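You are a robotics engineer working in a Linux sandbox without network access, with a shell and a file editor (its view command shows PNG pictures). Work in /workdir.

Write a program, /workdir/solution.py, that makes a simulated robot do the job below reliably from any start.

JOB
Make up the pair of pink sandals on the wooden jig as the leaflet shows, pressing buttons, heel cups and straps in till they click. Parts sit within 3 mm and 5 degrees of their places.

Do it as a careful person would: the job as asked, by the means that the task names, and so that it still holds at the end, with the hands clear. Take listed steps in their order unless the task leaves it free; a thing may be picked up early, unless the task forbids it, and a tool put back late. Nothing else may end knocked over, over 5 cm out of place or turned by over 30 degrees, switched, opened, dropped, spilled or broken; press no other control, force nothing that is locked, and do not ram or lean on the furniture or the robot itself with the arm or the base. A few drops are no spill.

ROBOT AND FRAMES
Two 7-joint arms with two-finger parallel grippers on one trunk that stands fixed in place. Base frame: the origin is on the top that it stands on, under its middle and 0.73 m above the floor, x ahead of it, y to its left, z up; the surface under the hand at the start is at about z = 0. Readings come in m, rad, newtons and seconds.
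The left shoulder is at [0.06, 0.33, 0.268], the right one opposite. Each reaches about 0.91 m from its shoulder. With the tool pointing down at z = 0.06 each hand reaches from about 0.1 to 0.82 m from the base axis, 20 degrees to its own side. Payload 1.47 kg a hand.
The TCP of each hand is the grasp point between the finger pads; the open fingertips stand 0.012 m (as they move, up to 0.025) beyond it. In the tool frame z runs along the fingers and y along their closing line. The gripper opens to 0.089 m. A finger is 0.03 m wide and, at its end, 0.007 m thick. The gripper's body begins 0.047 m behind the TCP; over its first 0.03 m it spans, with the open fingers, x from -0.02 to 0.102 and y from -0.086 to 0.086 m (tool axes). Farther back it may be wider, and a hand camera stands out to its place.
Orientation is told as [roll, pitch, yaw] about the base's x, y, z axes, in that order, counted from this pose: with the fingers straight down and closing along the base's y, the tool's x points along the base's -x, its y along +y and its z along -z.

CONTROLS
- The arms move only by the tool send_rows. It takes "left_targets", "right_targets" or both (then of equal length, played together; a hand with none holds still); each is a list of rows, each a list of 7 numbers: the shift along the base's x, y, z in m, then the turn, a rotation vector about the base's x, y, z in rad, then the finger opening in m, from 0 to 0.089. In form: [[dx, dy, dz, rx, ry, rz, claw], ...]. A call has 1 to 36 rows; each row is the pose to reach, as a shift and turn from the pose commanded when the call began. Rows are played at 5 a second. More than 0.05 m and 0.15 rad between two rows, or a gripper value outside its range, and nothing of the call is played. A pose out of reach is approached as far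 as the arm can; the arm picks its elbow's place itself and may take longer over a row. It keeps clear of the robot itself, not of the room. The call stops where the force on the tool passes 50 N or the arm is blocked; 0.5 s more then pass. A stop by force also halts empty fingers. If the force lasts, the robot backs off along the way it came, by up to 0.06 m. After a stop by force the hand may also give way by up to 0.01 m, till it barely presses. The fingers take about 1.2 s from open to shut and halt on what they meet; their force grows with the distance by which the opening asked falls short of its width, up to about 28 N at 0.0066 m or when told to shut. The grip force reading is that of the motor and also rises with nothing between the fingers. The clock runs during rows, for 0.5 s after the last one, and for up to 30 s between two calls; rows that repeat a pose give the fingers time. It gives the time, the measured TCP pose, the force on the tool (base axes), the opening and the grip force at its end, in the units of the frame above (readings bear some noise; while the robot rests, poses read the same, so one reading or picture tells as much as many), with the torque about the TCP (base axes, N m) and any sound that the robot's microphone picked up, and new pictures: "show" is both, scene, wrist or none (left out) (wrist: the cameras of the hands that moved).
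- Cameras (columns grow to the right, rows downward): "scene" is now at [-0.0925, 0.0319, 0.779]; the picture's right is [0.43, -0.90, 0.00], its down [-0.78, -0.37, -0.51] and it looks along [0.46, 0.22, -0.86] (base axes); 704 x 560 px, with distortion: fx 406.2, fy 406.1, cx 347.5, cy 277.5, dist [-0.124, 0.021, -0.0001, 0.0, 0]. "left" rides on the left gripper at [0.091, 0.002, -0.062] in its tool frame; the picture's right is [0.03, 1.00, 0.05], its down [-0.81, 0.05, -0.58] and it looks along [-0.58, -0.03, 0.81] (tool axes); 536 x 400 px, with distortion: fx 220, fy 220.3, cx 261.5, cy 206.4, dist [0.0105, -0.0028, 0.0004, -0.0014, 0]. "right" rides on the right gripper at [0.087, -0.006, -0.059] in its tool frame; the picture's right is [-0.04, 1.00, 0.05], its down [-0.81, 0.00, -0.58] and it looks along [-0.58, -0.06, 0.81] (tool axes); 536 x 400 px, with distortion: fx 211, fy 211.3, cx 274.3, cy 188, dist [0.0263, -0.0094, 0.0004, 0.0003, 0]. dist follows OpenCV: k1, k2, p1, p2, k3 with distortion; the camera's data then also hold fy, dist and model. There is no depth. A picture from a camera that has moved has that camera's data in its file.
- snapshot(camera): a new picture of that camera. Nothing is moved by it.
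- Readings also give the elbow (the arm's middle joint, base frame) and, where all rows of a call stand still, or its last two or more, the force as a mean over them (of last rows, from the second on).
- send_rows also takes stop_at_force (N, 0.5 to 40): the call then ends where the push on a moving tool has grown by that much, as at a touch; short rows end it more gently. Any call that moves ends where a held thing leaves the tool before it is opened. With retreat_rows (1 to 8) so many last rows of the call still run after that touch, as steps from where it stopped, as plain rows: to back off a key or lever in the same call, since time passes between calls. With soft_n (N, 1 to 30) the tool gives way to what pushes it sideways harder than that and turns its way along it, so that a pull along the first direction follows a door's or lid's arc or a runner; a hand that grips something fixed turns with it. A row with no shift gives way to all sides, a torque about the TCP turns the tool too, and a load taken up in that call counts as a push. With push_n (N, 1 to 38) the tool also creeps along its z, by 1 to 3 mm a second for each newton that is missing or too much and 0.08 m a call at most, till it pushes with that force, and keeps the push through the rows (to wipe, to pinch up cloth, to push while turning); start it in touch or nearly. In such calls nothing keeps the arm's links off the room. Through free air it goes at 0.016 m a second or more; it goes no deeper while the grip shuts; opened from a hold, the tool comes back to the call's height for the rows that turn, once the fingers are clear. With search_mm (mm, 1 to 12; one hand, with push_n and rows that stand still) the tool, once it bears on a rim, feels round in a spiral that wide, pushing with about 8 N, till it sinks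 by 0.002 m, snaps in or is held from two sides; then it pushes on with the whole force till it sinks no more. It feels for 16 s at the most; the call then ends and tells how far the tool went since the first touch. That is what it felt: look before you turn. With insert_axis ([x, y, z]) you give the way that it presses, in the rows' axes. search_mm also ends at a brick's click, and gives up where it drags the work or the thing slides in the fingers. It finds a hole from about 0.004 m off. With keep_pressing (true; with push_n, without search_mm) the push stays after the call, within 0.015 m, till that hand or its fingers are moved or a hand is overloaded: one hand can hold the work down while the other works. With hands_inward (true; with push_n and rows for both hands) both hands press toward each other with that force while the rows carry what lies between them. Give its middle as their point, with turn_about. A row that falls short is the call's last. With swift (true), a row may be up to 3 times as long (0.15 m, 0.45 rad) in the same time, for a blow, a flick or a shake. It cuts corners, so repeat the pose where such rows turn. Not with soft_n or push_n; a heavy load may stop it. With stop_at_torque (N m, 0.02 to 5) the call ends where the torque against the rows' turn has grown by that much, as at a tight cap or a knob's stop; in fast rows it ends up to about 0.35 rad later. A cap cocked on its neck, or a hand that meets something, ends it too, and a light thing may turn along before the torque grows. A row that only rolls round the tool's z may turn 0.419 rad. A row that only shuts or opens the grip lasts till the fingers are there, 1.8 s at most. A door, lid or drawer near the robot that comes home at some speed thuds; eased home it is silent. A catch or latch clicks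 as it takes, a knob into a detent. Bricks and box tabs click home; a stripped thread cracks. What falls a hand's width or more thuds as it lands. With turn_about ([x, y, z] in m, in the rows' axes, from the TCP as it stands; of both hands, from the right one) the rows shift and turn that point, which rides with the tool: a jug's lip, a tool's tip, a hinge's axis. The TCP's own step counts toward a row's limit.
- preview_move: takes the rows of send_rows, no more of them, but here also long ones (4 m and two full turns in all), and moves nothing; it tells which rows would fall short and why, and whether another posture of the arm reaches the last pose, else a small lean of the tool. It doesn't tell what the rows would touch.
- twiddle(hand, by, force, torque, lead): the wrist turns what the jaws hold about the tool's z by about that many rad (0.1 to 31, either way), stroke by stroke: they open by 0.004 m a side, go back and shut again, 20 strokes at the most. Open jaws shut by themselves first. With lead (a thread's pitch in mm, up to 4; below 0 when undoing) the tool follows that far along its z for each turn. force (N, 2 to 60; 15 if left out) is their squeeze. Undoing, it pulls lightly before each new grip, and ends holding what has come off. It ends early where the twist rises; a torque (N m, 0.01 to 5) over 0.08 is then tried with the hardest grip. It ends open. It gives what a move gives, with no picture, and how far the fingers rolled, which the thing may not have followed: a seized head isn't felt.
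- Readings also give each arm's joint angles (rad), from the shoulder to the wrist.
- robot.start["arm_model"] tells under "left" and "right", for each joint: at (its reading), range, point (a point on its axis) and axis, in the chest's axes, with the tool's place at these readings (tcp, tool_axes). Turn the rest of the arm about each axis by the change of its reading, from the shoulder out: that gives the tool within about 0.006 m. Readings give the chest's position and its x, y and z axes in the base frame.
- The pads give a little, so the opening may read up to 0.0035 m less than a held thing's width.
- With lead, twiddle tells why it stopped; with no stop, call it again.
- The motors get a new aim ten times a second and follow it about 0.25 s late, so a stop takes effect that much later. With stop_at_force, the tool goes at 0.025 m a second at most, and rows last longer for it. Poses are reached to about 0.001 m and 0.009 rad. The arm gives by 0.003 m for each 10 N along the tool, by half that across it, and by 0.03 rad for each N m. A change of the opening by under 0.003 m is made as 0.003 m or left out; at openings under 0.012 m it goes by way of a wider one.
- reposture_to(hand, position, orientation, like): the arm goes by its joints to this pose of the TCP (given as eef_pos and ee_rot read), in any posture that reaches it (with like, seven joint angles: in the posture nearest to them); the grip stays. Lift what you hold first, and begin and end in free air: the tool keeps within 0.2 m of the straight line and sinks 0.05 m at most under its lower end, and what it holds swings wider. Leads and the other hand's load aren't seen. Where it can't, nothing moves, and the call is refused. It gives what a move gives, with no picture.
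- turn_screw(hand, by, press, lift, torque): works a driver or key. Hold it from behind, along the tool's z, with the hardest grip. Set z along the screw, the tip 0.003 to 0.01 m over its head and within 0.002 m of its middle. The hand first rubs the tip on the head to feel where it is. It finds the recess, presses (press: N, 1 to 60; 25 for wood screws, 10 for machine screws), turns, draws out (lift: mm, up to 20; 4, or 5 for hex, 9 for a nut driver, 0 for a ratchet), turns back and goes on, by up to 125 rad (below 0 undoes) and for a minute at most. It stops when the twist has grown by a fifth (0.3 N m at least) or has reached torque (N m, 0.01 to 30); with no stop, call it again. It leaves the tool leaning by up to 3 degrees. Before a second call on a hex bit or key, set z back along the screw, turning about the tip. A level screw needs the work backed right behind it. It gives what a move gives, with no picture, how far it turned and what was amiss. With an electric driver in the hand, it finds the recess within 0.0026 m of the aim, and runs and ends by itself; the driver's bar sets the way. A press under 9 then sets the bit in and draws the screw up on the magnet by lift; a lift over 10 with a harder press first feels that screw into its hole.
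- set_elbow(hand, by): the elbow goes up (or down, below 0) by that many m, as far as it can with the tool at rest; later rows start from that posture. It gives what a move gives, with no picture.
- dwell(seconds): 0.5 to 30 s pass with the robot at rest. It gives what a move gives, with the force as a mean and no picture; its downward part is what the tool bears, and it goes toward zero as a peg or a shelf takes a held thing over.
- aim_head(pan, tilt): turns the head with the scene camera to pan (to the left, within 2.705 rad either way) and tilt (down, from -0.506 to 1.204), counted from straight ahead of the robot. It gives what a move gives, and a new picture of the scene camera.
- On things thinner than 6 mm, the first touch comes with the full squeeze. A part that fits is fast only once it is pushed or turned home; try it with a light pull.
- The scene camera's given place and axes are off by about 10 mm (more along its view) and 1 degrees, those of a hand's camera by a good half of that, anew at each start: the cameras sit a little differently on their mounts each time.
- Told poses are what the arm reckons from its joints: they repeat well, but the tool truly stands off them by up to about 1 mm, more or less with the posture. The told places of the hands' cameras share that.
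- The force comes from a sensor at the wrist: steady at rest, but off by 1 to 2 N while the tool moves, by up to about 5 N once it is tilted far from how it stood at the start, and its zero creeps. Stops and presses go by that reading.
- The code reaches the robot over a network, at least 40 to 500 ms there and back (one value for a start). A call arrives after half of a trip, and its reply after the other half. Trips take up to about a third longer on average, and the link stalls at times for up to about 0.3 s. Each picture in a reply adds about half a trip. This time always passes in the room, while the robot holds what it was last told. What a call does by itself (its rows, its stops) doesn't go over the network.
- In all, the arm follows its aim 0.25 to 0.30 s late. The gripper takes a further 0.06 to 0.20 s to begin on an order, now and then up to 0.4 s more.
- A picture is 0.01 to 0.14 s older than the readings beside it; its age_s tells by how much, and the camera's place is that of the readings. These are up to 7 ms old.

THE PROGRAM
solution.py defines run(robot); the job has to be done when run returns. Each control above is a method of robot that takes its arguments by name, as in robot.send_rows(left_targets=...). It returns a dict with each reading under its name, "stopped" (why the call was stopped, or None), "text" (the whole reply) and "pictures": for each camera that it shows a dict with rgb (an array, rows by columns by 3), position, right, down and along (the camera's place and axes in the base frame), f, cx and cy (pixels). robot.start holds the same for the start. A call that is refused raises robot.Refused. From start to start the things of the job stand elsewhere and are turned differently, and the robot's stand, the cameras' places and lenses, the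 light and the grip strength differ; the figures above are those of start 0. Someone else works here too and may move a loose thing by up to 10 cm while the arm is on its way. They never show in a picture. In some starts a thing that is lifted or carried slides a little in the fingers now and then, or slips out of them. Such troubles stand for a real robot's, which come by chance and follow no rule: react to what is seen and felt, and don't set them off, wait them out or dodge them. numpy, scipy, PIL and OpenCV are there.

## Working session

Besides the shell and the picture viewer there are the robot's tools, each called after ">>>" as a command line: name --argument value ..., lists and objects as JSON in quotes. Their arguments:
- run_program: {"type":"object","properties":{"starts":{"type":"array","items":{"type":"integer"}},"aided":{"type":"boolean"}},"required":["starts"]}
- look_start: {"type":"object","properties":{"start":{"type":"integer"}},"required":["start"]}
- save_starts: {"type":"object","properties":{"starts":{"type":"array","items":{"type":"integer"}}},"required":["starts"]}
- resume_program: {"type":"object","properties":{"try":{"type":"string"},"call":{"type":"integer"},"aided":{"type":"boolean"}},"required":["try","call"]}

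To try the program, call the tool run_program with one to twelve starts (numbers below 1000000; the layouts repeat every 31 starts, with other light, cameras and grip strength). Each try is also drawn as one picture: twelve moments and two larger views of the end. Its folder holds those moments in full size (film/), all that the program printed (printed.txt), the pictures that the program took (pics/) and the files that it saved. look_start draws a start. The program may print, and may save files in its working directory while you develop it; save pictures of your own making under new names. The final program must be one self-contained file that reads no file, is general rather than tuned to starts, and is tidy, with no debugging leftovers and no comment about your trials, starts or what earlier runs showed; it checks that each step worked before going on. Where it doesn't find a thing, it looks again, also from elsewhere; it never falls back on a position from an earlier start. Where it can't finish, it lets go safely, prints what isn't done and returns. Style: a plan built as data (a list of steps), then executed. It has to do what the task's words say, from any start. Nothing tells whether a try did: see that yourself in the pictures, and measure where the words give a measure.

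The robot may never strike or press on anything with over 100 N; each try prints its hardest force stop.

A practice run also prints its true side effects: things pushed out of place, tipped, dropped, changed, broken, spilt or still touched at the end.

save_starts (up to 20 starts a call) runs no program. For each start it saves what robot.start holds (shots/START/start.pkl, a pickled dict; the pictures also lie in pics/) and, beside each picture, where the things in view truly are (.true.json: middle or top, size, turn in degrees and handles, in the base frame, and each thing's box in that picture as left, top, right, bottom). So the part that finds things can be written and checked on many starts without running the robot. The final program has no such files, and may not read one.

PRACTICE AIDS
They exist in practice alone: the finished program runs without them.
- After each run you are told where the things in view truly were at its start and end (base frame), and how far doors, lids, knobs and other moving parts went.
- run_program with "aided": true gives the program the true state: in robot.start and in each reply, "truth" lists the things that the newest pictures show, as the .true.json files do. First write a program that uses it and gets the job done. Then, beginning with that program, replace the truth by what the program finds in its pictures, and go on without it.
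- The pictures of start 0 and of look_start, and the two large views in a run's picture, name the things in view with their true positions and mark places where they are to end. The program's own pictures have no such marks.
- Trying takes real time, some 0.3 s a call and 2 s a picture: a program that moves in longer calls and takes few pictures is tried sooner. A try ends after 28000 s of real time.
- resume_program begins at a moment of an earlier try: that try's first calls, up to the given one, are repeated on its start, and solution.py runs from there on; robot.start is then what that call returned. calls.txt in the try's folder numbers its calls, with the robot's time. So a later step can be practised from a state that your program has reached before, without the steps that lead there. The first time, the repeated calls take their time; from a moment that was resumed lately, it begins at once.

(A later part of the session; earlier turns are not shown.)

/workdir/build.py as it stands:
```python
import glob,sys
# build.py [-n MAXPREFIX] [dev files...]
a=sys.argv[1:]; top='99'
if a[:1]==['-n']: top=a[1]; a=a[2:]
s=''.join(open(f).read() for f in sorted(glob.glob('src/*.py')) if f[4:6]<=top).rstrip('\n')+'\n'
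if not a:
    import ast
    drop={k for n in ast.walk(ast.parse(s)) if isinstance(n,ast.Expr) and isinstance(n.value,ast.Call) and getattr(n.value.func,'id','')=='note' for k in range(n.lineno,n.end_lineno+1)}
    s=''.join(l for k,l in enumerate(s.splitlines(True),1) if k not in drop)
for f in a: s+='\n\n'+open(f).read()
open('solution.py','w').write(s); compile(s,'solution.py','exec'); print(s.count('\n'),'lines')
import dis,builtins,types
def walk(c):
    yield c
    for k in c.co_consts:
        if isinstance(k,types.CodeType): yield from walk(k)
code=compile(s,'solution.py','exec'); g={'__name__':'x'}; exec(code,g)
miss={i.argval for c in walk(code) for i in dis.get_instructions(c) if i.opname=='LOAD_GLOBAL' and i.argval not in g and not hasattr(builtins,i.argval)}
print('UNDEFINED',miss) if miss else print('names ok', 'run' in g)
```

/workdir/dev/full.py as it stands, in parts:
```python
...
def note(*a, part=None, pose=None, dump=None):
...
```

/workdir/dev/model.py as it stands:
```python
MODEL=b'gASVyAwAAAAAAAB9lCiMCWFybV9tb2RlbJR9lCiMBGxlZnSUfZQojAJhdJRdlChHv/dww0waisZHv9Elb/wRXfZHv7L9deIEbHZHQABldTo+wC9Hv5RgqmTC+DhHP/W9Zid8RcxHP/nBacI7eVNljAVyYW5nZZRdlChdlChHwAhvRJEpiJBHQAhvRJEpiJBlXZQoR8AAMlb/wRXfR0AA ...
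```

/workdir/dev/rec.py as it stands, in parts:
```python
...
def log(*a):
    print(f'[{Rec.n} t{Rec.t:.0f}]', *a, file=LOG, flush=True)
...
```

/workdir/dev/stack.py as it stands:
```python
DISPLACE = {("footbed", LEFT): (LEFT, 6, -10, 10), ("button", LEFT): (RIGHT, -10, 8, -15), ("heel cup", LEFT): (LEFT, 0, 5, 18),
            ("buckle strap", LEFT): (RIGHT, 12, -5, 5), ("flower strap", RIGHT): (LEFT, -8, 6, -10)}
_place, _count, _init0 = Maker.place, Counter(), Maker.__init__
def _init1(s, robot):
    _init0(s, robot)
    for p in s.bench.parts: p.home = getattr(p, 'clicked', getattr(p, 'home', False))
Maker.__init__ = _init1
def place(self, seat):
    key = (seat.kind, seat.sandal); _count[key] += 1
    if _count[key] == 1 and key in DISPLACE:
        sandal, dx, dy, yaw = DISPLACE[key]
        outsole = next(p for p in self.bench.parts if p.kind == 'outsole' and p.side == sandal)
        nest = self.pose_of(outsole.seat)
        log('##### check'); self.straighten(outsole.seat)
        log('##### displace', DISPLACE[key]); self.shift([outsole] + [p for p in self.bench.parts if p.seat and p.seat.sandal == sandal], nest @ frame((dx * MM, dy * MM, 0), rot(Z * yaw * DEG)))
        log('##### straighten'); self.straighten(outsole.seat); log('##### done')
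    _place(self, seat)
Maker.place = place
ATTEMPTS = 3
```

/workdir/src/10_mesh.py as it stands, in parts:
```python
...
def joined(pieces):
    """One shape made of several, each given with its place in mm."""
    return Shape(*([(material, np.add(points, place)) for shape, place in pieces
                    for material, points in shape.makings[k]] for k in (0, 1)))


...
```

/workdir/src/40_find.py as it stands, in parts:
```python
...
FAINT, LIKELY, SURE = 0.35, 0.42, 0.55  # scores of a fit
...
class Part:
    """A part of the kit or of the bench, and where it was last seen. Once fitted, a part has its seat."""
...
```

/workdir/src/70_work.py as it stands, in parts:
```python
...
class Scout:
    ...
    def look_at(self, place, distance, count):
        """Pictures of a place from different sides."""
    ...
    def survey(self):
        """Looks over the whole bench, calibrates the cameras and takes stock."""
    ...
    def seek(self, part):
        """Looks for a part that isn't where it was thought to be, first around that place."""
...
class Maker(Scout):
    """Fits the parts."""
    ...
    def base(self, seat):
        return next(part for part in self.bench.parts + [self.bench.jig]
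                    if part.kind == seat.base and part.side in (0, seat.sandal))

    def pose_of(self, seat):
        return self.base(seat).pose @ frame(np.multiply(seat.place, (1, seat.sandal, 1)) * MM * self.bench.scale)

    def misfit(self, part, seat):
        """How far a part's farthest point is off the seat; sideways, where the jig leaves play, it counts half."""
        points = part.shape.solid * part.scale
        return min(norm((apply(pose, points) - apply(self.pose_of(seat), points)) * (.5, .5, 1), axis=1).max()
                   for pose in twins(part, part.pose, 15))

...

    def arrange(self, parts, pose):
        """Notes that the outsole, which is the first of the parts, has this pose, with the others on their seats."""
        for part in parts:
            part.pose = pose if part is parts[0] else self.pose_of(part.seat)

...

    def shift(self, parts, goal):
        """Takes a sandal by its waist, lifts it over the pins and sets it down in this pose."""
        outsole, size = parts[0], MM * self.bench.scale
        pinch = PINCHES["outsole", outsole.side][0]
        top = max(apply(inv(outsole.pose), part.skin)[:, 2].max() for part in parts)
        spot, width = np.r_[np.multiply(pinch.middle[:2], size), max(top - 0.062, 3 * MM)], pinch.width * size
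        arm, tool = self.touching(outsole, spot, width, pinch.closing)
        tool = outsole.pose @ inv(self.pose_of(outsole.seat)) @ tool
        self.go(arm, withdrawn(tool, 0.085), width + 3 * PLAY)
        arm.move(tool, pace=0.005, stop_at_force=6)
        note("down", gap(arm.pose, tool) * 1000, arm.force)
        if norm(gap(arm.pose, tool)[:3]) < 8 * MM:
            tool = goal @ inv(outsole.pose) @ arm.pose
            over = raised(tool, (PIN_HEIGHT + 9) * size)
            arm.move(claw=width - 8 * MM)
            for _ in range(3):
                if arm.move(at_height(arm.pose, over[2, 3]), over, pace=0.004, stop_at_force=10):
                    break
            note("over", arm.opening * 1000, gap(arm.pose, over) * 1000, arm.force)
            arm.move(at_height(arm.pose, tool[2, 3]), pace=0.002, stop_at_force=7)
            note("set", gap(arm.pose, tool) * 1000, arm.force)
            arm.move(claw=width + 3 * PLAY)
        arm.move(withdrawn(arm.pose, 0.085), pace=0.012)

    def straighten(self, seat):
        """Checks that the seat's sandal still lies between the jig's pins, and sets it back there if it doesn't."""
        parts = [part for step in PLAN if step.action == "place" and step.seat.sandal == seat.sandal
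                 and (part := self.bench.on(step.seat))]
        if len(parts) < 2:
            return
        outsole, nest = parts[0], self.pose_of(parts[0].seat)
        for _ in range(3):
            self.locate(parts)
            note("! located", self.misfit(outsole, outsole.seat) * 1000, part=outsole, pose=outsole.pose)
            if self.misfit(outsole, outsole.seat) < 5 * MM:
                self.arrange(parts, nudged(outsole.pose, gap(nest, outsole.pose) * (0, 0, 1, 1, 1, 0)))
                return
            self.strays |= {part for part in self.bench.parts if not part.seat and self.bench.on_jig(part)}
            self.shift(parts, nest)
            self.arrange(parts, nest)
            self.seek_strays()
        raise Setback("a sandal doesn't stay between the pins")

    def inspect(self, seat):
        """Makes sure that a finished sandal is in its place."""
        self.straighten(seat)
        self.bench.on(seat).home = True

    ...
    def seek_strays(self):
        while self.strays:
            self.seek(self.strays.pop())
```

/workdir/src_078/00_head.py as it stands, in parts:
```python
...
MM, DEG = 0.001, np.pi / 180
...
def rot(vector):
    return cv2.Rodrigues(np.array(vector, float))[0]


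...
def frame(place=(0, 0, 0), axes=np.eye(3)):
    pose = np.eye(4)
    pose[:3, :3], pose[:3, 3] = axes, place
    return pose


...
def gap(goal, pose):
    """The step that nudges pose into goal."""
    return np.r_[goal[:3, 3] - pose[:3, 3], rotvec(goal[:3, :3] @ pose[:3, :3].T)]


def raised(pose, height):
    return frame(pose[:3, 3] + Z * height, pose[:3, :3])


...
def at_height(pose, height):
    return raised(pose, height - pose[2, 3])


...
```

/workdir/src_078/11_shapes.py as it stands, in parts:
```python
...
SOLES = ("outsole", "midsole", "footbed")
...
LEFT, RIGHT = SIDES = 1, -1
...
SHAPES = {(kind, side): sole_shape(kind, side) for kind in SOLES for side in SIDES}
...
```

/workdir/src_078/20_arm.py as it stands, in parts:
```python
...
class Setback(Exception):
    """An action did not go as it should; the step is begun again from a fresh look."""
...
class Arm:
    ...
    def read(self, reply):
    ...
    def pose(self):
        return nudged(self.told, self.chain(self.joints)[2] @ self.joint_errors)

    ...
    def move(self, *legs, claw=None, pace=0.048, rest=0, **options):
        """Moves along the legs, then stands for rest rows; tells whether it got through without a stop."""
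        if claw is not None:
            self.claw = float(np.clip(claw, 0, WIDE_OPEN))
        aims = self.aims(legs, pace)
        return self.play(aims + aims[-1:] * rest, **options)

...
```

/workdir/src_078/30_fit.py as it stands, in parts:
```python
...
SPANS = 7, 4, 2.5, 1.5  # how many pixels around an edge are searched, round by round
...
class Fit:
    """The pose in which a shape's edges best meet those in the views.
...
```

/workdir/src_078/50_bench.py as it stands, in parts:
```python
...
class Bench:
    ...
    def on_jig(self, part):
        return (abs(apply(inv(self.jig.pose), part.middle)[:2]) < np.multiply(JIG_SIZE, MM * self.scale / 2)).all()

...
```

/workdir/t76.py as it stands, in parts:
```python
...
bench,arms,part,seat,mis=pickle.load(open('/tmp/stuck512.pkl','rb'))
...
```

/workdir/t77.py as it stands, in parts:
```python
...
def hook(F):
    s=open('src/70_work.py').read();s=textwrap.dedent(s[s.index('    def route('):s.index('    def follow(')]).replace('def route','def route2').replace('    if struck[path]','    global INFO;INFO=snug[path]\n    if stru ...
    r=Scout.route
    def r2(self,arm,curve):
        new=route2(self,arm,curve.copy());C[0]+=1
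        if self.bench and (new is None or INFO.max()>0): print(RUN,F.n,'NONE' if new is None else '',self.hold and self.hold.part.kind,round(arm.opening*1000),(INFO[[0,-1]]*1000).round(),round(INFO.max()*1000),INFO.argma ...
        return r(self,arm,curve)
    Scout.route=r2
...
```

```bash
cd /workdir && grep -E '#####|steady|moved|located|inspect|PRINT|\] over |\] set \[' runs/082_start223/log.txt | cut -c1-150
```

```text
[233 t0] ##### check
[245 t306] ! steady 0.665 965 [ 0.    0.28  1.26 -0.34 -4.44  1.76]
[245 t306] ! located 1.665 vs truth [-0.13  0.76  0.6 ] 0
[245 t306] ##### displace (1, 6, -10, 10)
[251 t318] over 54.9 [-0.17 -0.12 -0.47  0.89  4.27 -2.76] [-0.2  0.5 -1. ]
[252 t320] set [ 0.03  0.08 11.3  -0.63  0.05 -4.76] [-0.5  0.   0. ]
[254 t324] ##### straighten
[266 t334] ! steady 0.315 1032 [  0.39   0.45  -1.44   9.2  -22.21  -2.05]
[266 t334] ! moved 0.519 925 [   5.34  -11.03    9.9  -276.71    0.99  169.99]
[266 t334] ! located 20.501 vs truth [-0.13  0.42  0.54] 15
[272 t349] over 54.9 [-0.05 -0.22 -0.33  3.2   4.19 -2.76] [-0.3  0.3 -0.4]
[273 t351] set [ 0.44 -0.23  6.94  2.18  4.23 -1.77] [-0.4  0.1 -0.2]
[287 t364] ! steady 0.616 966 [ 0.46  0.48  1.01 -2.75 -1.97 10.54]
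[287 t364] ! located 1.454 vs truth [-0.63  0.    0.34] 0
[287 t364] ##### done
[390 t464] ##### check
[402 t474] ! steady 0.79 959 [-0.57  0.88  1.66 -6.29 -1.38 -7.56]
[402 t474] ! located 2.028 vs truth [-0.48  0.29  0.99] 0
[402 t474] ##### displace (-1, -10, 8, -15)
[408 t488] over 54.9 [ 0.04  0.14  0.53 -2.2  -1.28 -1.76] [-0.2  0.4 -1.1]
[409 t491] set [ 0.42 -0.46  8.9  -1.44  0.55 -0.76] [-0.4  0.6 -0.8]
[411 t494] ##### straighten
[423 t504] ! steady 0.255 1020 [ -0.46  -1.83   1.35 -59.38 -48.74 -17.71]
[423 t504] ! moved 0.752 957 [ -10.03    9.54    8.24   79.29   56.52 -265.35]
[423 t504] ! located 21.669 vs truth [-0.11  0.23  0.47] 5
[429 t522] over 54.9 [-0.28 -0.19 -0.68  1.98 -1.5  -1.46] [-0.4  0.5 -1. ]
[430 t526] set [-0.1   0.4   1.4   3.78 -2.78 -1.46] [-0.4  0.5 -0.1]
[444 t538] ! steady 0.772 968 [ 0.45 -0.3   1.68  2.58 -0.02 -1.13]
[444 t538] ! located 1.789 vs truth [ 0.56 -0.05  1.01] 0
[444 t538] ##### done
[662 t799] ##### check
[674 t811] ! steady 0.741 945 [-1.85  0.58  1.46  8.05  1.55 -2.32]
[674 t811] ! located 2.069 vs truth [-0.87 -0.1   0.8 ] 0
[674 t811] ##### displace (1, 0, 5, 18)
[680 t822] over 54.9 [-0.44 -0.01 -0.38 -0.47  4.17  1.73] [-0.3 -0.1 -1.1]
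[681 t824] set [ 0.05  0.18 10.8  -0.47  4.16 -0.28] [-0.1  0.1 -0.9]
[683 t828] ##### straighten
[695 t837] ! steady 0.196 993 [ -1.25   0.67   1.19 -45.47  -4.89  11.07]
[695 t837] ! moved 0.735 991 [  1.09   5.84  11.98 191.44  68.87 319.26]
[695 t837] ! located 23.191 vs truth [-0.2   0.17  0.93] 12
[702 t865] over 54.9 [ 0.18 -0.47  0.21 -0.48 -3.83 -0.85] [-0.1 -0.2 -1.3]
[703 t868] set [ 0.18 -0.69  2.47 -2.5  -3.72 -0.87] [-0.1 -0.2 -0.9]
[719 t890] ! steady 0.743 989 [ 0.51  0.43  1.78 -1.28  0.68  7.79]
[719 t890] ! located 1.887 vs truth [-0.53  0.93  1.11] 0
[719 t890] ##### done
[774 t945] PRINT Setback: the heel cup didn't go onto its seat
[809 t978] ! steady 0.748 934 [ 0.47 -0.61  1.47  3.12  0.72  9.25]
[809 t978] ! located 1.755 vs truth [ 0.43 -0.2   0.81] 0
[889 t1074] ##### check
[905 t1094] ! steady 0.661 931 [-0.77 -0.3   1.94  1.77  1.55  2.8 ]
[905 t1094] ! located 2.168 vs truth [-0.62 -0.03  1.28] 0
[905 t1094] ##### displace (-1, 12, -5, 5)
[911 t1107] over 54.9 [ 0.46 -0.32 -0.06  0.41  3.97 -4.46] [-0.3 -0.1 -0.9]
[912 t1109] set [ 0.85 -0.44 10.81 -1.82  1.12 -4.46] [-1.7  0.2  1.7]
[914 t1112] ##### straighten
[926 t1122] ! steady 0.226 900 [   1.26   -3.25    1.95 -119.07   26.17   18.71]
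[926 t1122] ! moved 0.649 903 [  12.08   -7.27   11.18 -261.95  -22.92   83.09]
[926 t1122] ! located 23.012 vs truth [-0.41  0.73  0.9 ] 15
[933 t1144] over 54.9 [-0.19  0.47 -0.31 -0.57  0.49 -2.37] [-0.2  0.  -0.8]
[934 t1147] set [ 0.1   0.45  1.95 -0.67  0.53 -0.36] [0.  0.  0.1]
[948 t1161] ! steady 0.657 897 [ 0.38  0.49  2.12 -5.19 -0.39 -3.16]
[948 t1161] ! located 2.345 vs truth [-0.51 -0.12  1.45] 0
[948 t1161] ##### done
[1155 t1416] ##### check
[1167 t1426] ! steady 0.666 830 [ 0.24 -0.55  2.22  8.95  2.9  10.38]
[1167 t1426] ! located 2.794 vs truth [0.24 0.76 1.56] 0
[1167 t1426] ##### displace (1, -8, 6, -10)
[1173 t1438] over 54.9 [ 0.34 -0.07  0.51  0.56 -0.3  -4.05] [-0.2 -0.4 -1.2]
[1174 t1441] set [ 0.64  0.32  7.49  4.48 -1.21 -3.08] [-0.3 -0.2  0.5]
[1176 t1444] ##### straighten
[1188 t1454] ! steady 0.198 845 [ -1.03   3.54   2.    19.94 -19.09 -41.69]
[1188 t1454] ! moved 0.668 862 [  -7.63    7.82    8.37   55.32   62.03 -166.82]
[1188 t1454] ! located 18.416 vs truth [-0.65  1.17  1.63] 5
[1194 t1474] over 54.9 [ 0.25  0.24  0.58 -2.36 -5.16 -3.17] [-0.2 -0.4 -1.2]
[1195 t1477] set [ 0.24  0.43  1.26 -2.26 -3.17 -3.18] [-0.1 -0.3  0.6]
[1209 t1490] ! steady 0.685 826 [0.5  0.56 1.7  2.49 3.56 3.03]
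[1209 t1490] ! located 2.061 vs truth [ 0.51 -0.01  1.03] 0
[1209 t1490] ##### done
[1286 t1590] ===== inspect the outsole of the left sandal
[1298 t1602] ! steady 0.699 834 [0.74 0.74 2.27 0.15 5.39 3.5 ]
[1298 t1602] ! located 2.776 vs truth [0.78 0.21 1.61] 0
[1298 t1602] ===== inspect the outsole of the right sandal
[1310 t1611] ! steady 0.681 828 [ 0.03  1.1   1.97  9.11  1.5  -2.89]
[1310 t1611] ! located 2.447 vs truth [-0.83  0.23  1.3 ] 0
[1314 t1616] PRINT Both sandals are made up.
```

```bash
cd /workdir; awk -F'[[ ]' '$2>=719 && $2<=840' runs/082_start223/log.txt | grep -E 'transfer|confirm|push|miss|slid|PRINT|seated' | cut -c1-170
```

```text
[719 t890] transfer heel cup left True 1.27 [0.51 0.57 0.02] [0.36 0.45 0.04] 0.045 0.411 0.026
[724 t898] confirm heel cup 0.722 208 [ 0.01 -0.05  0.01  4.92 -2.71 -7.06] vs truth [0.16 0.32 0.82] 0
[737 t912] confirm footbed 0.537 152 [ 0.35 -0.44  0.08  0.    0.    1.74] vs truth [-0.19  0.46 -1.3 ] 0
[739 t913] confirm footbed 0.477 174 [-0.11 -0.29  0.02 -0.    0.   -3.74] vs truth [-0.3   0.17 -1.28] 0
[744 t919] push heel cup 1.5 4.058 [-0.04  0.27  4.08] [-0.5 -0.3  1. ]
[745 t920] push heel cup 1.5 4.058 [0.06 0.37 4.08] [-0.3 -0.1  1.1]
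[745 t920] ! miss heel cup (0, 0)
[747 t921] confirm footbed 0.5 170 [-0.04 -0.07  0.02 -0.    0.   -0.26] vs truth [ 0.66  0.1  -1.26] 0
[752 t926] push heel cup 1.5 3.813 [-0.7  -0.18  3.82] [-1.3 -0.4  5.6]
[752 t926] ! miss heel cup (-1, 0)
[754 t928] confirm footbed 0.477 173 [-0.59 -0.41  0.02 -0.    0.    1.12] vs truth [ 0.08 -0.31 -1.24] 0
[756 t930] push heel cup 1.5 9.914 [ 1.11 -0.2   9.89] [-0.1  0.2  0.5]
[756 t930] ! miss heel cup (1, 0)
[758 t931] confirm footbed 0.485 175 [ 0.19 -0.16  0.02 -0.    0.   -1.7 ] vs truth [ 0.27 -0.47 -1.23] 0
[760 t933] push heel cup 1.5 7.776 [-0.01 -0.43  7.79] [-0.7  0.7  0.5]
[760 t933] ! miss heel cup (0, -1)
[762 t934] confirm footbed 0.45 169 [ 0.51 -0.37  0.01  0.    0.   -2.88] vs truth [ 0.78  0.16 -1.22] 0
[764 t937] push heel cup 1.5 7.986 [-0.13  0.77  7.96] [-0.5 -0.1  0.5]
[764 t937] ! miss heel cup (0, 1)
[766 t938] confirm footbed 0.491 174 [-0.61  0.39  0.02 -0.   -0.    6.79] vs truth [ 0.17  0.55 -1.19] 0
[769 t941] push heel cup 1.5 10.204 [-2.38  0.55 10.18] [-0.3  0.2  1. ]
[769 t941] ! miss heel cup (-2.2, 0)
[771 t942] confirm footbed 0.488 174 [-0.28 -0.28  0.02  0.    0.   -2.74] vs truth [-0.11  0.27 -1.18] 0
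[774 t945] push heel cup 1.5 9.874 [ 1.98 -0.22  9.86] [-0.2 -0.2  0.7]
[774 t945] ! miss heel cup (2.2, 0)
[774 t945] PRINT Setback: the heel cup didn't go onto its seat
[784 t957] confirm heel cup 0.71 211 [ 0.38 -0.3   0.04  1.22 -1.07 -0.37] vs truth [-0.47  1.01  0.86] 0
[809 t978] transfer heel cup left True 2.131 [0.51 0.56 0.02] [0.36 0.45 0.04] 0.045 0.563 0.026
[814 t988] confirm heel cup 0.762 205 [ 0.08  0.11  0.04  1.76  0.54 -2.55] vs truth [-0.23  0.99  0.66] 0
[827 t1001] confirm footbed 0.532 150 [ 0.44 -0.13  0.06  0.    0.    1.63] vs truth [ 0.86  0.73 -1.31] 0
[829 t1003] confirm footbed 0.442 172 [-0.1  -0.56  0.01  0.    0.   -7.83] vs truth [ 0.75  0.17 -1.3 ] 0
[831 t1006] push heel cup 1.5 3.8 [0.25 0.23 3.71] [-2.7  0.3  6.3]
[831 t1006] ! miss heel cup (0, 0)
[833 t1006] confirm footbed 0.45 172 [-0.07  0.06  0.01 -0.    0.   -0.5 ] vs truth [-0.32  0.22 -1.29] 0
[835 t1010] push heel cup 1.5 3.359 [ 0.47 -0.06  3.39] [-0.3  0.   1.3]
[839 t1014] confirm heel cup 0.684 216 [ -0.09  -0.06   0.56   0.95 -11.96   5.98] vs truth [-0.41  0.3   0.51] 0
[839 t1014] seated 4.299 [  0.45  -0.16   3.92  -0.44 -14.7    6.7 ]
```

```bash
cd /workdir && sed -n 15,45p src/40_find.py; python - <<'E'
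from ed import sub
s=open('src/70_work.py').read()
a=s.index('    def arrange(self'); b=s.index('    def shift(self')
s=s[:a]+'''    def offset(self, seat):
        """The seat's place, in mm, in the frame of its sandal's outsole."""
        if seat.kind == "outsole":
            return np.zeros(3)
        return self.offset(self.base(seat).seat) + np.multiply(seat.place, (1, seat.sandal, 1))

    def locate(self, parts):
        """The outsole as new pictures show it, with the fitted parts of its sandal taken as one thing."""
        def best(guesses, spans):
            return max((Fit(views, shape, guess, self.bench.scale, (.007, .007, .004, .1, .05, .08, 0), spans, screens)
                        for guess in guesses), key=lambda fit: fit.score)

        shape, nest = joined([(part.shape, self.offset(part.seat)) for part in parts]), self.pose_of(parts[0].seat)
        screens = [part.triangles for part in self.bench.parts if part not in parts and self.bench.on_jig(part)]
        views = self.look_at(parts[0].middle, 0.22, 3)
        fit = best([parts[0].pose, nest], SPANS)
        note("! steady", fit.score, fit.count, gap(fit.pose, nest) * 1000)
        if fit.score < SURE:
            note("", dump=(views, shape, screens, nest, self.bench.scale, []))
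            shifts = itertools.product((-0.014, 0, 0.014), (-0.014, 0, 0.014), np.arange(-30, 31, 10) * DEG)
            moved = best([nest @ frame((x, y, 0.009), rot(Z * yaw)) for x, y, yaw in shifts], (14, 10, *SPANS))
            note("! moved", moved.score, moved.count, gap(moved.pose, nest) * 1000)
            fit = moved if moved.score > fit.score + 0.1 else fit
        if fit.score < LIKELY:
            raise Setback("a sandal can't be made out on the jig")
        return Part("outsole", parts[0].side, fit)

'''+s[b:]
a=s.index('    def straighten(self'); b=s.index('    def inspect(self')
s=s[:a]+'''    def straighten(self, seat):
        """Checks that the seat's sandal still lies between the jig's pins, and sets it back there if it doesn't."""
        parts = [part for part in self.bench.parts if part.seat and part.seat.sandal == seat.sandal]
        if len(parts) < 2:
            return
        parts.sort(key=lambda part: part.kind != "outsole")
        for _ in range(4):
            seen = self.locate(parts)
            was_askew, askew = (self.misfit(outsole, parts[0].seat) > 5 * MM for outsole in (parts[0], seen))
            note("! located", self.misfit(seen, parts[0].seat) * 1000, part=seen, pose=seen.pose)
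            if was_askew or askew:
                for part in parts:
                    part.pose = seen.pose @ frame(self.offset(part.seat) * MM * self.bench.scale)
            if not askew:
                self.seek_strays()
                return
            self.strays |= {part for part in self.bench.parts if not part.seat and self.bench.on_jig(part)}
            self.shift(parts, self.pose_of(parts[0].seat))
        raise Setback("a sandal doesn't stay between the pins")

'''+s[b:]
open('src/70_work.py','w').write(s)
E
cat > dev/s231.py <<'E'
def _init(s, robot):
    start = dict(pickle.loads(__import__('base64').b64decode(MODEL)))
    pics = {h: robot.snapshot(camera=h)['pictures'][h] for h in ('left', 'right')}
    robot.start = {**start, **robot.start, 'pictures': pics, 'arm_model': robot.start.get('arm_model', start['arm_model'])}
    _init0(s, robot)
    s.busy = min(s.arms, key=lambda a: a.pose[2, 3]); s.busy.move(raised(s.busy.pose, 0.1), pace=.012); s.busy.move(at_height(s.busy.pose, .3)); s.busy = None
    s.survey(); b = s.bench
    log([(p.kind, p.side, round(p.score, 2), b.on_jig(p)) for p in b.parts if p.kind in SOLES])
    b.parts[:] = [p for p in b.parts if p.kind not in ('outsole', 'midsole')]
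    for step in PLAN[:4]:
        class F: pose = s.pose_of(step.seat); scale = b.scale; score = 1; count = 100
        p = Part(step.seat.kind, step.seat.sandal, F); p.seat = step.seat; b.parts.append(p)
    bed = [p for p in b.parts if p.kind == 'footbed' and p.side == LEFT]
    class F: pose = s.pose_of(PLAN[4].seat); scale = b.scale; score = 1; count = 100
    s.seek(bed[0] if bed else Part('footbed', LEFT, F))
    log([(p.kind, p.side, round(p.score, 2), b.on_jig(p)) for p in b.parts if p.kind in SOLES])
    try: s.straighten(PLAN[4].seat)
    except Setback as e: log('SETBACK', e)
_init0 = Maker.__init__; Maker.__init__ = _init
PLAN = PLAN[:10]; ATTEMPTS = 5
E
sed -i '/^def run/,$d' dev/model.py; python build.py dev/rec.py dev/full.py dev/model.py dev/s231.py
```

```text
class Part:
    """A part of the kit or of the bench, and where it was last seen. Once fitted, a part has its seat."""

    def __init__(self, kind, side, fit):
        self.kind, self.side, self.shape = kind, side, SHAPES[kind, side]
        self.pose, self.scale = fit.pose, fit.scale
        self.score = fit.score * min(1, fit.count / (2 * self.shape.radius / MM))  # a mere glimpse proves little
        self.evidence = (self.score - FAINT) * fit.count
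        self.seat, self.home = None, False

    @property
    def middle(self):
        return apply(self.pose, self.shape.middle * self.scale)

    @property
    def skin(self):
        return apply(self.pose, self.shape.skin * self.scale)

    @property
    def triangles(self):
        return apply(self.pose, self.shape.points * self.scale)[self.shape.faces]


def cover(view, parts):
    """The pixels of a view that these parts take up, with a small margin."""
    mask = sum((view.shadow(part.shape, part.pose, part.scale) for part in parts), np.zeros_like(view.free))
    return cv2.dilate(mask, np.ones((5, 5))) > 0


def grounded(part, views, table, screens=()):
    """The part let down onto the bare top, unless it clearly lies on something else."""
2259 lines
names ok True
```

>>> resume_program --try "078_start231" --call 297 --aided true

```text
start 231: the program crashed; ended at 492 s after 60 calls; force stops 0; side effects: none; picture: runs/083_start231/film.png
truly, at the start (base frame, m): left black outsole middle [0.196, 0.169, 0.011], turned 12.0 degrees; left cork midsole middle [0.279, 0.322, 0.0], turned -1.0 degrees; left cream footbed middle [0.208, 0.464, -0.002], turned -83.0 degrees; right black outsole middle [0.343, -0.171, 0.011], turned 8.0 degrees; right cork midsole middle [0.14, -0.192, 0.0], turned 23.0 degrees; right cream footbed middle [0.358, -0.357, -0.002], turned 14.0 degrees; teal cushion button middle [0.316, -0.256, -0.002], turned 81.0 degrees; teal cushion button middle [0.207, -0.015, -0.002], turned -95.0 degrees; pink heel cup middle [0.53, 0.365, 0.013], turned 164.0 degrees; pink buckle strap middle [0.413, 0.329, 0.022], turned 8.0 degrees; pink flower strap middle [0.3, 0.42, 0.003], turned -158.0 degrees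; teal cushion button middle [0.14, -0.096, -0.002], turned 76.0 degrees; teal cushion button middle [0.252, -0.081, -0.002], turned 117.0 degrees; pink heel cup middle [0.473, -0.14, 0.017], turned 8.0 degrees; pink buckle strap middle [0.64, -0.263, 0.002], turned 25.0 degrees; pink flower strap middle [0.403, -0.255, 0.003], turned -123.0 degrees
truly, at the end (base frame, m): left black outsole middle [0.361, 0.102, 0.029], turned 12.0 degrees; left cork midsole middle [0.361, 0.102, 0.026], turned 11.0 degrees; left cream footbed middle [0.361, 0.101, 0.036], turned 11.0 degrees; right black outsole middle [0.374, -0.011, 0.024], turned 8.0 degrees; right cork midsole middle [0.374, -0.011, 0.021], turned 8.0 degrees; right cream footbed middle [0.358, -0.357, -0.002], turned 14.0 degrees; teal cushion button middle [0.316, -0.256, -0.002], turned 81.0 degrees; teal cushion button middle [0.207, -0.015, -0.002], turned -95.0 degrees; pink heel cup middle [0.53, 0.365, 0.013], turned 164.0 degrees; pink buckle strap middle [0.413, 0.329, 0.022], turned 8.0 degrees; pink flower strap middle [0.3, 0.42, 0.003], turned -158.0 degrees; teal cushion button middle [0.14, -0.096, -0.002], turned 76.0 degrees; teal cushion button middle [0.252, -0.081, -0.002], turned 117.0 degrees; pink heel cup middle [0.473, -0.14, 0.017], turned 8.0 degrees; pink buckle strap middle [0.64, -0.263, 0.002], turned 25.0 degrees; pink flower strap middle [0.403, -0.255, 0.003], turned -123.0 degrees
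Traceback (most recent call last):
  File "solution.py", line 2232, in run
    try: _run(Rec(robot))
         ~~~~^^^^^^^^^^^^
  File "solution.py", line 2164, in run
    maker, attempts = Maker(robot), Counter()
                      ~~~~~^^^^^^^
  File "solution.py", line 2246, in _init
    s.survey(); b = s.bench
    ~~~~~~~~^^
  File "solution.py", line 1753, in survey
    self.take_in(views)
    ~~~~~~~~~~~~^^^^^^^
  File "solution.py", line 1765, in take_in
    bench = Bench(self.bench.jig if fitted else find_jig(views, *WORK_AREA, spots), fitted)
                                                ~~~~~~~~^^^^^^^^^^^^^^^^^^^^^^^^^^
  File "solution.py", line 1005, in find_jig
    raise Setback("the jig isn't to be seen")
<run_path>.Setback: the jig isn't to be seen
```

```bash
cd /workdir && cat >> dev/s231.py <<'E'
def find_jig(views, *a):
    fit = max((Fit(views, SHAPES['jig', 0], frame((.3657, .0484, -.0063), rot(Z * 8 * DEG)), s, (.003, .003, .001, .001, .001, .03, .01)) for s in (.94, .96, .98, 1, 1.02)), key=lambda f: f.score)
    log('jig', fit.score, fit.scale, fit.pose[:3, 3] * 1000); return Part('jig', 0, fit)
E
python build.py dev/rec.py dev/full.py dev/model.py dev/s231.py
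```

```text
2262 lines
names ok True
```

>>> resume_program --try "078_start231" --call 297 --aided true

```text
start 231: the program ran to its end; ended at 819 s after 272 calls; force stops 0; side effects: none; picture: runs/084_start231/film.png
truly, at the start (base frame, m): left black outsole middle [0.196, 0.169, 0.011], turned 12.0 degrees; left cork midsole middle [0.279, 0.322, 0.0], turned -1.0 degrees; left cream footbed middle [0.208, 0.464, -0.002], turned -83.0 degrees; right black outsole middle [0.343, -0.171, 0.011], turned 8.0 degrees; right cork midsole middle [0.14, -0.192, 0.0], turned 23.0 degrees; right cream footbed middle [0.358, -0.357, -0.002], turned 14.0 degrees; teal cushion button middle [0.316, -0.256, -0.002], turned 81.0 degrees; teal cushion button middle [0.207, -0.015, -0.002], turned -95.0 degrees; pink heel cup middle [0.53, 0.365, 0.013], turned 164.0 degrees; pink buckle strap middle [0.413, 0.329, 0.022], turned 8.0 degrees; pink flower strap middle [0.3, 0.42, 0.003], turned -158.0 degrees; teal cushion button middle [0.14, -0.096, -0.002], turned 76.0 degrees; teal cushion button middle [0.252, -0.081, -0.002], turned 117.0 degrees; pink heel cup middle [0.473, -0.14, 0.017], turned 8.0 degrees; pink buckle strap middle [0.64, -0.263, 0.002], turned 25.0 degrees; pink flower strap middle [0.403, -0.255, 0.003], turned -123.0 degrees
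truly, at the end (base frame, m): left black outsole middle [0.36, 0.101, 0.024], turned 8.0 degrees; left cork midsole middle [0.36, 0.101, 0.021], turned 8.0 degrees; left cream footbed middle [0.36, 0.102, 0.032], turned 8.0 degrees; right black outsole middle [0.374, -0.011, 0.024], turned 8.0 degrees; right cork midsole middle [0.374, -0.011, 0.021], turned 7.0 degrees; right cream footbed middle [0.374, -0.011, 0.032], turned 7.0 degrees; teal cushion button middle [0.316, -0.256, -0.002], turned 81.0 degrees; teal cushion button middle [0.305, 0.094, 0.041], turned -9.0 degrees; pink heel cup middle [0.53, 0.365, 0.013], turned 164.0 degrees; pink buckle strap middle [0.413, 0.329, 0.022], turned 8.0 degrees; pink flower strap middle [0.3, 0.42, 0.003], turned -158.0 degrees; teal cushion button middle [0.14, -0.096, -0.002], turned 76.0 degrees; teal cushion button middle [0.376, 0.104, 0.041], turned -1.0 degrees; pink heel cup middle [0.473, -0.14, 0.017], turned 8.0 degrees; pink buckle strap middle [0.64, -0.263, 0.002], turned 25.0 degrees; pink flower strap middle [0.403, -0.255, 0.003], turned -123.0 degrees
Both sandals are made up.
```

```bash
cd /workdir; grep -E "jig |steady|moved|located|PRINT|SETB|\] over |\] set \[|=====|\(\'|push" runs/084_start231/log.txt | cut -c1-250
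```

```text
[60 t494] jig 0.45981818351671955 0.938799859507629 [367.19  45.3   -4.6 ]
[112 t593] jig 0.4210940542848531 0.9427659145436731 [367.62  44.37  -6.07]
[137 t652] ! steady 0.447 499 [  3.2    4.33   0.86 191.46 -30.03  37.57]
[137 t652] ! moved 0.74 524 [  1.44   4.01   5.97 148.34   7.84  59.88]
[137 t652] ! located 11.84 vs truth [ 0.59 -0.11  1.07] 10
[143 t670] over 52.0 [ 0.89  0.18  0.15 -1.79  2.5   2.  ] [ 0.8 -0.4 -1. ]
[144 t673] set [ 0.81  0.69  1.4  -3.4   0.14  2.  ] [-1.1 -1.4  4.8]
[158 t686] ! steady 0.698 466 [  0.85   0.5    1.29  -4.32 -18.65   8.69]
[158 t686] ! located 2.906 vs truth [ 0.47 -0.03  1.58] 0
[170 t696] ===== place the footbed of the left sandal
[170 t696] ===== place the footbed of the right sandal
[194 t726] push footbed -1.0 1.539 [ 0.13 -0.39  1.45] [ 0.4 -0.3 -0.3]
[196 t727] push footbed -1.0 1.35 [ 0.33 -0.28  1.29] [ 0.3 -0.5  0.3]
[200 t732] ===== place the button of the left sandal
[222 t762] push button 1.5 1.856 [-0.87  0.04  1.85] [-0.3 -0.4  0.5]
[226 t766] ===== press the button of the left sandal
[233 t775] ===== place the button of the left sandal
[256 t801] push button 1.5 1.419 [-0.04  0.17  1.42] [-0.8 -0.4  1.9]
[260 t805] ===== press the button of the left sandal
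[272 t819] PRINT Both sandals are made up.
```

```bash
cd /workdir && export OMP_NUM_THREADS=1 && python mkres.py 070_start222 253 99 && python - <<'E'
import re
s=open('dev/stack.py').read()
s='''DISPLACE = {("footbed", LEFT): (LEFT, -4, 9, -8), ("button", LEFT): (LEFT, 10, -6, 15), ("heel cup", RIGHT): (RIGHT, 0, -6, 4),
            ("buckle strap", LEFT): (LEFT, -12, -5, 20), ("flower strap", RIGHT): (RIGHT, 8, 10, -10)}
'''+s[s.index('_place, _count'):]
s=s.replace("log('##### check'); self.straighten(outsole.seat)","pass").replace("log('##### straighten'); self.straighten(outsole.seat); log('##### done')","pass").replace("ATTEMPTS = 3","ATTEMPTS = 5")
open('dev/stack2.py','w').write(s)
E
python build.py dev/rec.py dev/full.py dev/state.py dev/stack2.py
```

```text
resume at 253 40496 place the footbed of the left sandal
2268 lines
names ok True
```

>>> resume_program --try "070_start222" --call 253 --aided true

```text
start 222: the program ran to its end; ended at 2032 s after 1402 calls; force stops 0; side effects: none; picture: runs/085_start222/film.png
truly, at the start (base frame, m): left black outsole middle [0.334, 0.156, 0.011], turned -13.0 degrees; left cork midsole middle [0.338, 0.272, 0.0], turned 11.0 degrees; left cream footbed middle [0.35, 0.379, -0.002], turned -18.0 degrees; right black outsole middle [0.244, -0.197, 0.011], turned -18.0 degrees; right cork midsole middle [0.137, -0.019, 0.0], turned -111.0 degrees; right cream footbed middle [0.234, -0.369, -0.002], turned -20.0 degrees; teal cushion button middle [0.147, 0.116, -0.002], turned 88.0 degrees; teal cushion button middle [0.164, 0.283, -0.002], turned -115.0 degrees; pink heel cup middle [0.722, 0.269, 0.013], turned 72.0 degrees; pink buckle strap middle [0.624, 0.207,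 0.003], turned -174.0 degrees; pink flower strap middle [0.547, 0.313, 0.018], turned -13.0 degrees; teal cushion button middle [0.185, -0.261, -0.002], turned -156.0 degrees; teal cushion button middle [0.256, -0.046, -0.002], turned 108.0 degrees; pink heel cup middle [0.457, -0.366, 0.013], turned -49.0 degrees; pink buckle strap middle [0.534, -0.444, 0.003], turned -174.0 degrees; pink flower strap middle [0.292, -0.29, 0.003], turned -161.0 degrees
truly, at the end (base frame, m): left black outsole middle [0.398, 0.034, 0.024], turned -13.0 degrees; left cork midsole middle [0.399, 0.034, 0.022], turned -12.0 degrees; left cream footbed middle [0.398, 0.035, 0.033], turned -12.0 degrees; right black outsole middle [0.374, -0.079, 0.024], turned -12.0 degrees; right cork midsole middle [0.373, -0.079, 0.022], turned -13.0 degrees; right cream footbed middle [0.374, -0.08, 0.033], turned -13.0 degrees; teal cushion button middle [0.416, 0.031, 0.043], turned -53.0 degrees; teal cushion button middle [0.344, 0.047, 0.043], turned 53.0 degrees; pink heel cup middle [0.344, 0.047, 0.05], turned -12.0 degrees; pink buckle strap middle [0.392, 0.039, 0.055], turned -14.0 degrees; pink flower strap middle [0.437, 0.026, 0.05], turned -12.0 degrees; teal cushion button middle [0.319, -0.068, 0.042], turned -151.0 degrees; pink heel cup middle [0.32, -0.068, 0.05], turned -12.0 degrees; pink buckle strap middle [0.367, -0.081, 0.055], turned -12.0 degrees; pink flower strap middle [0.413, -0.088, 0.05], turned 168.0 degrees; wooden pressing block middle [0.317, 0.589, 0.03], turned -96.0 degrees
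Both sandals are made up.
```

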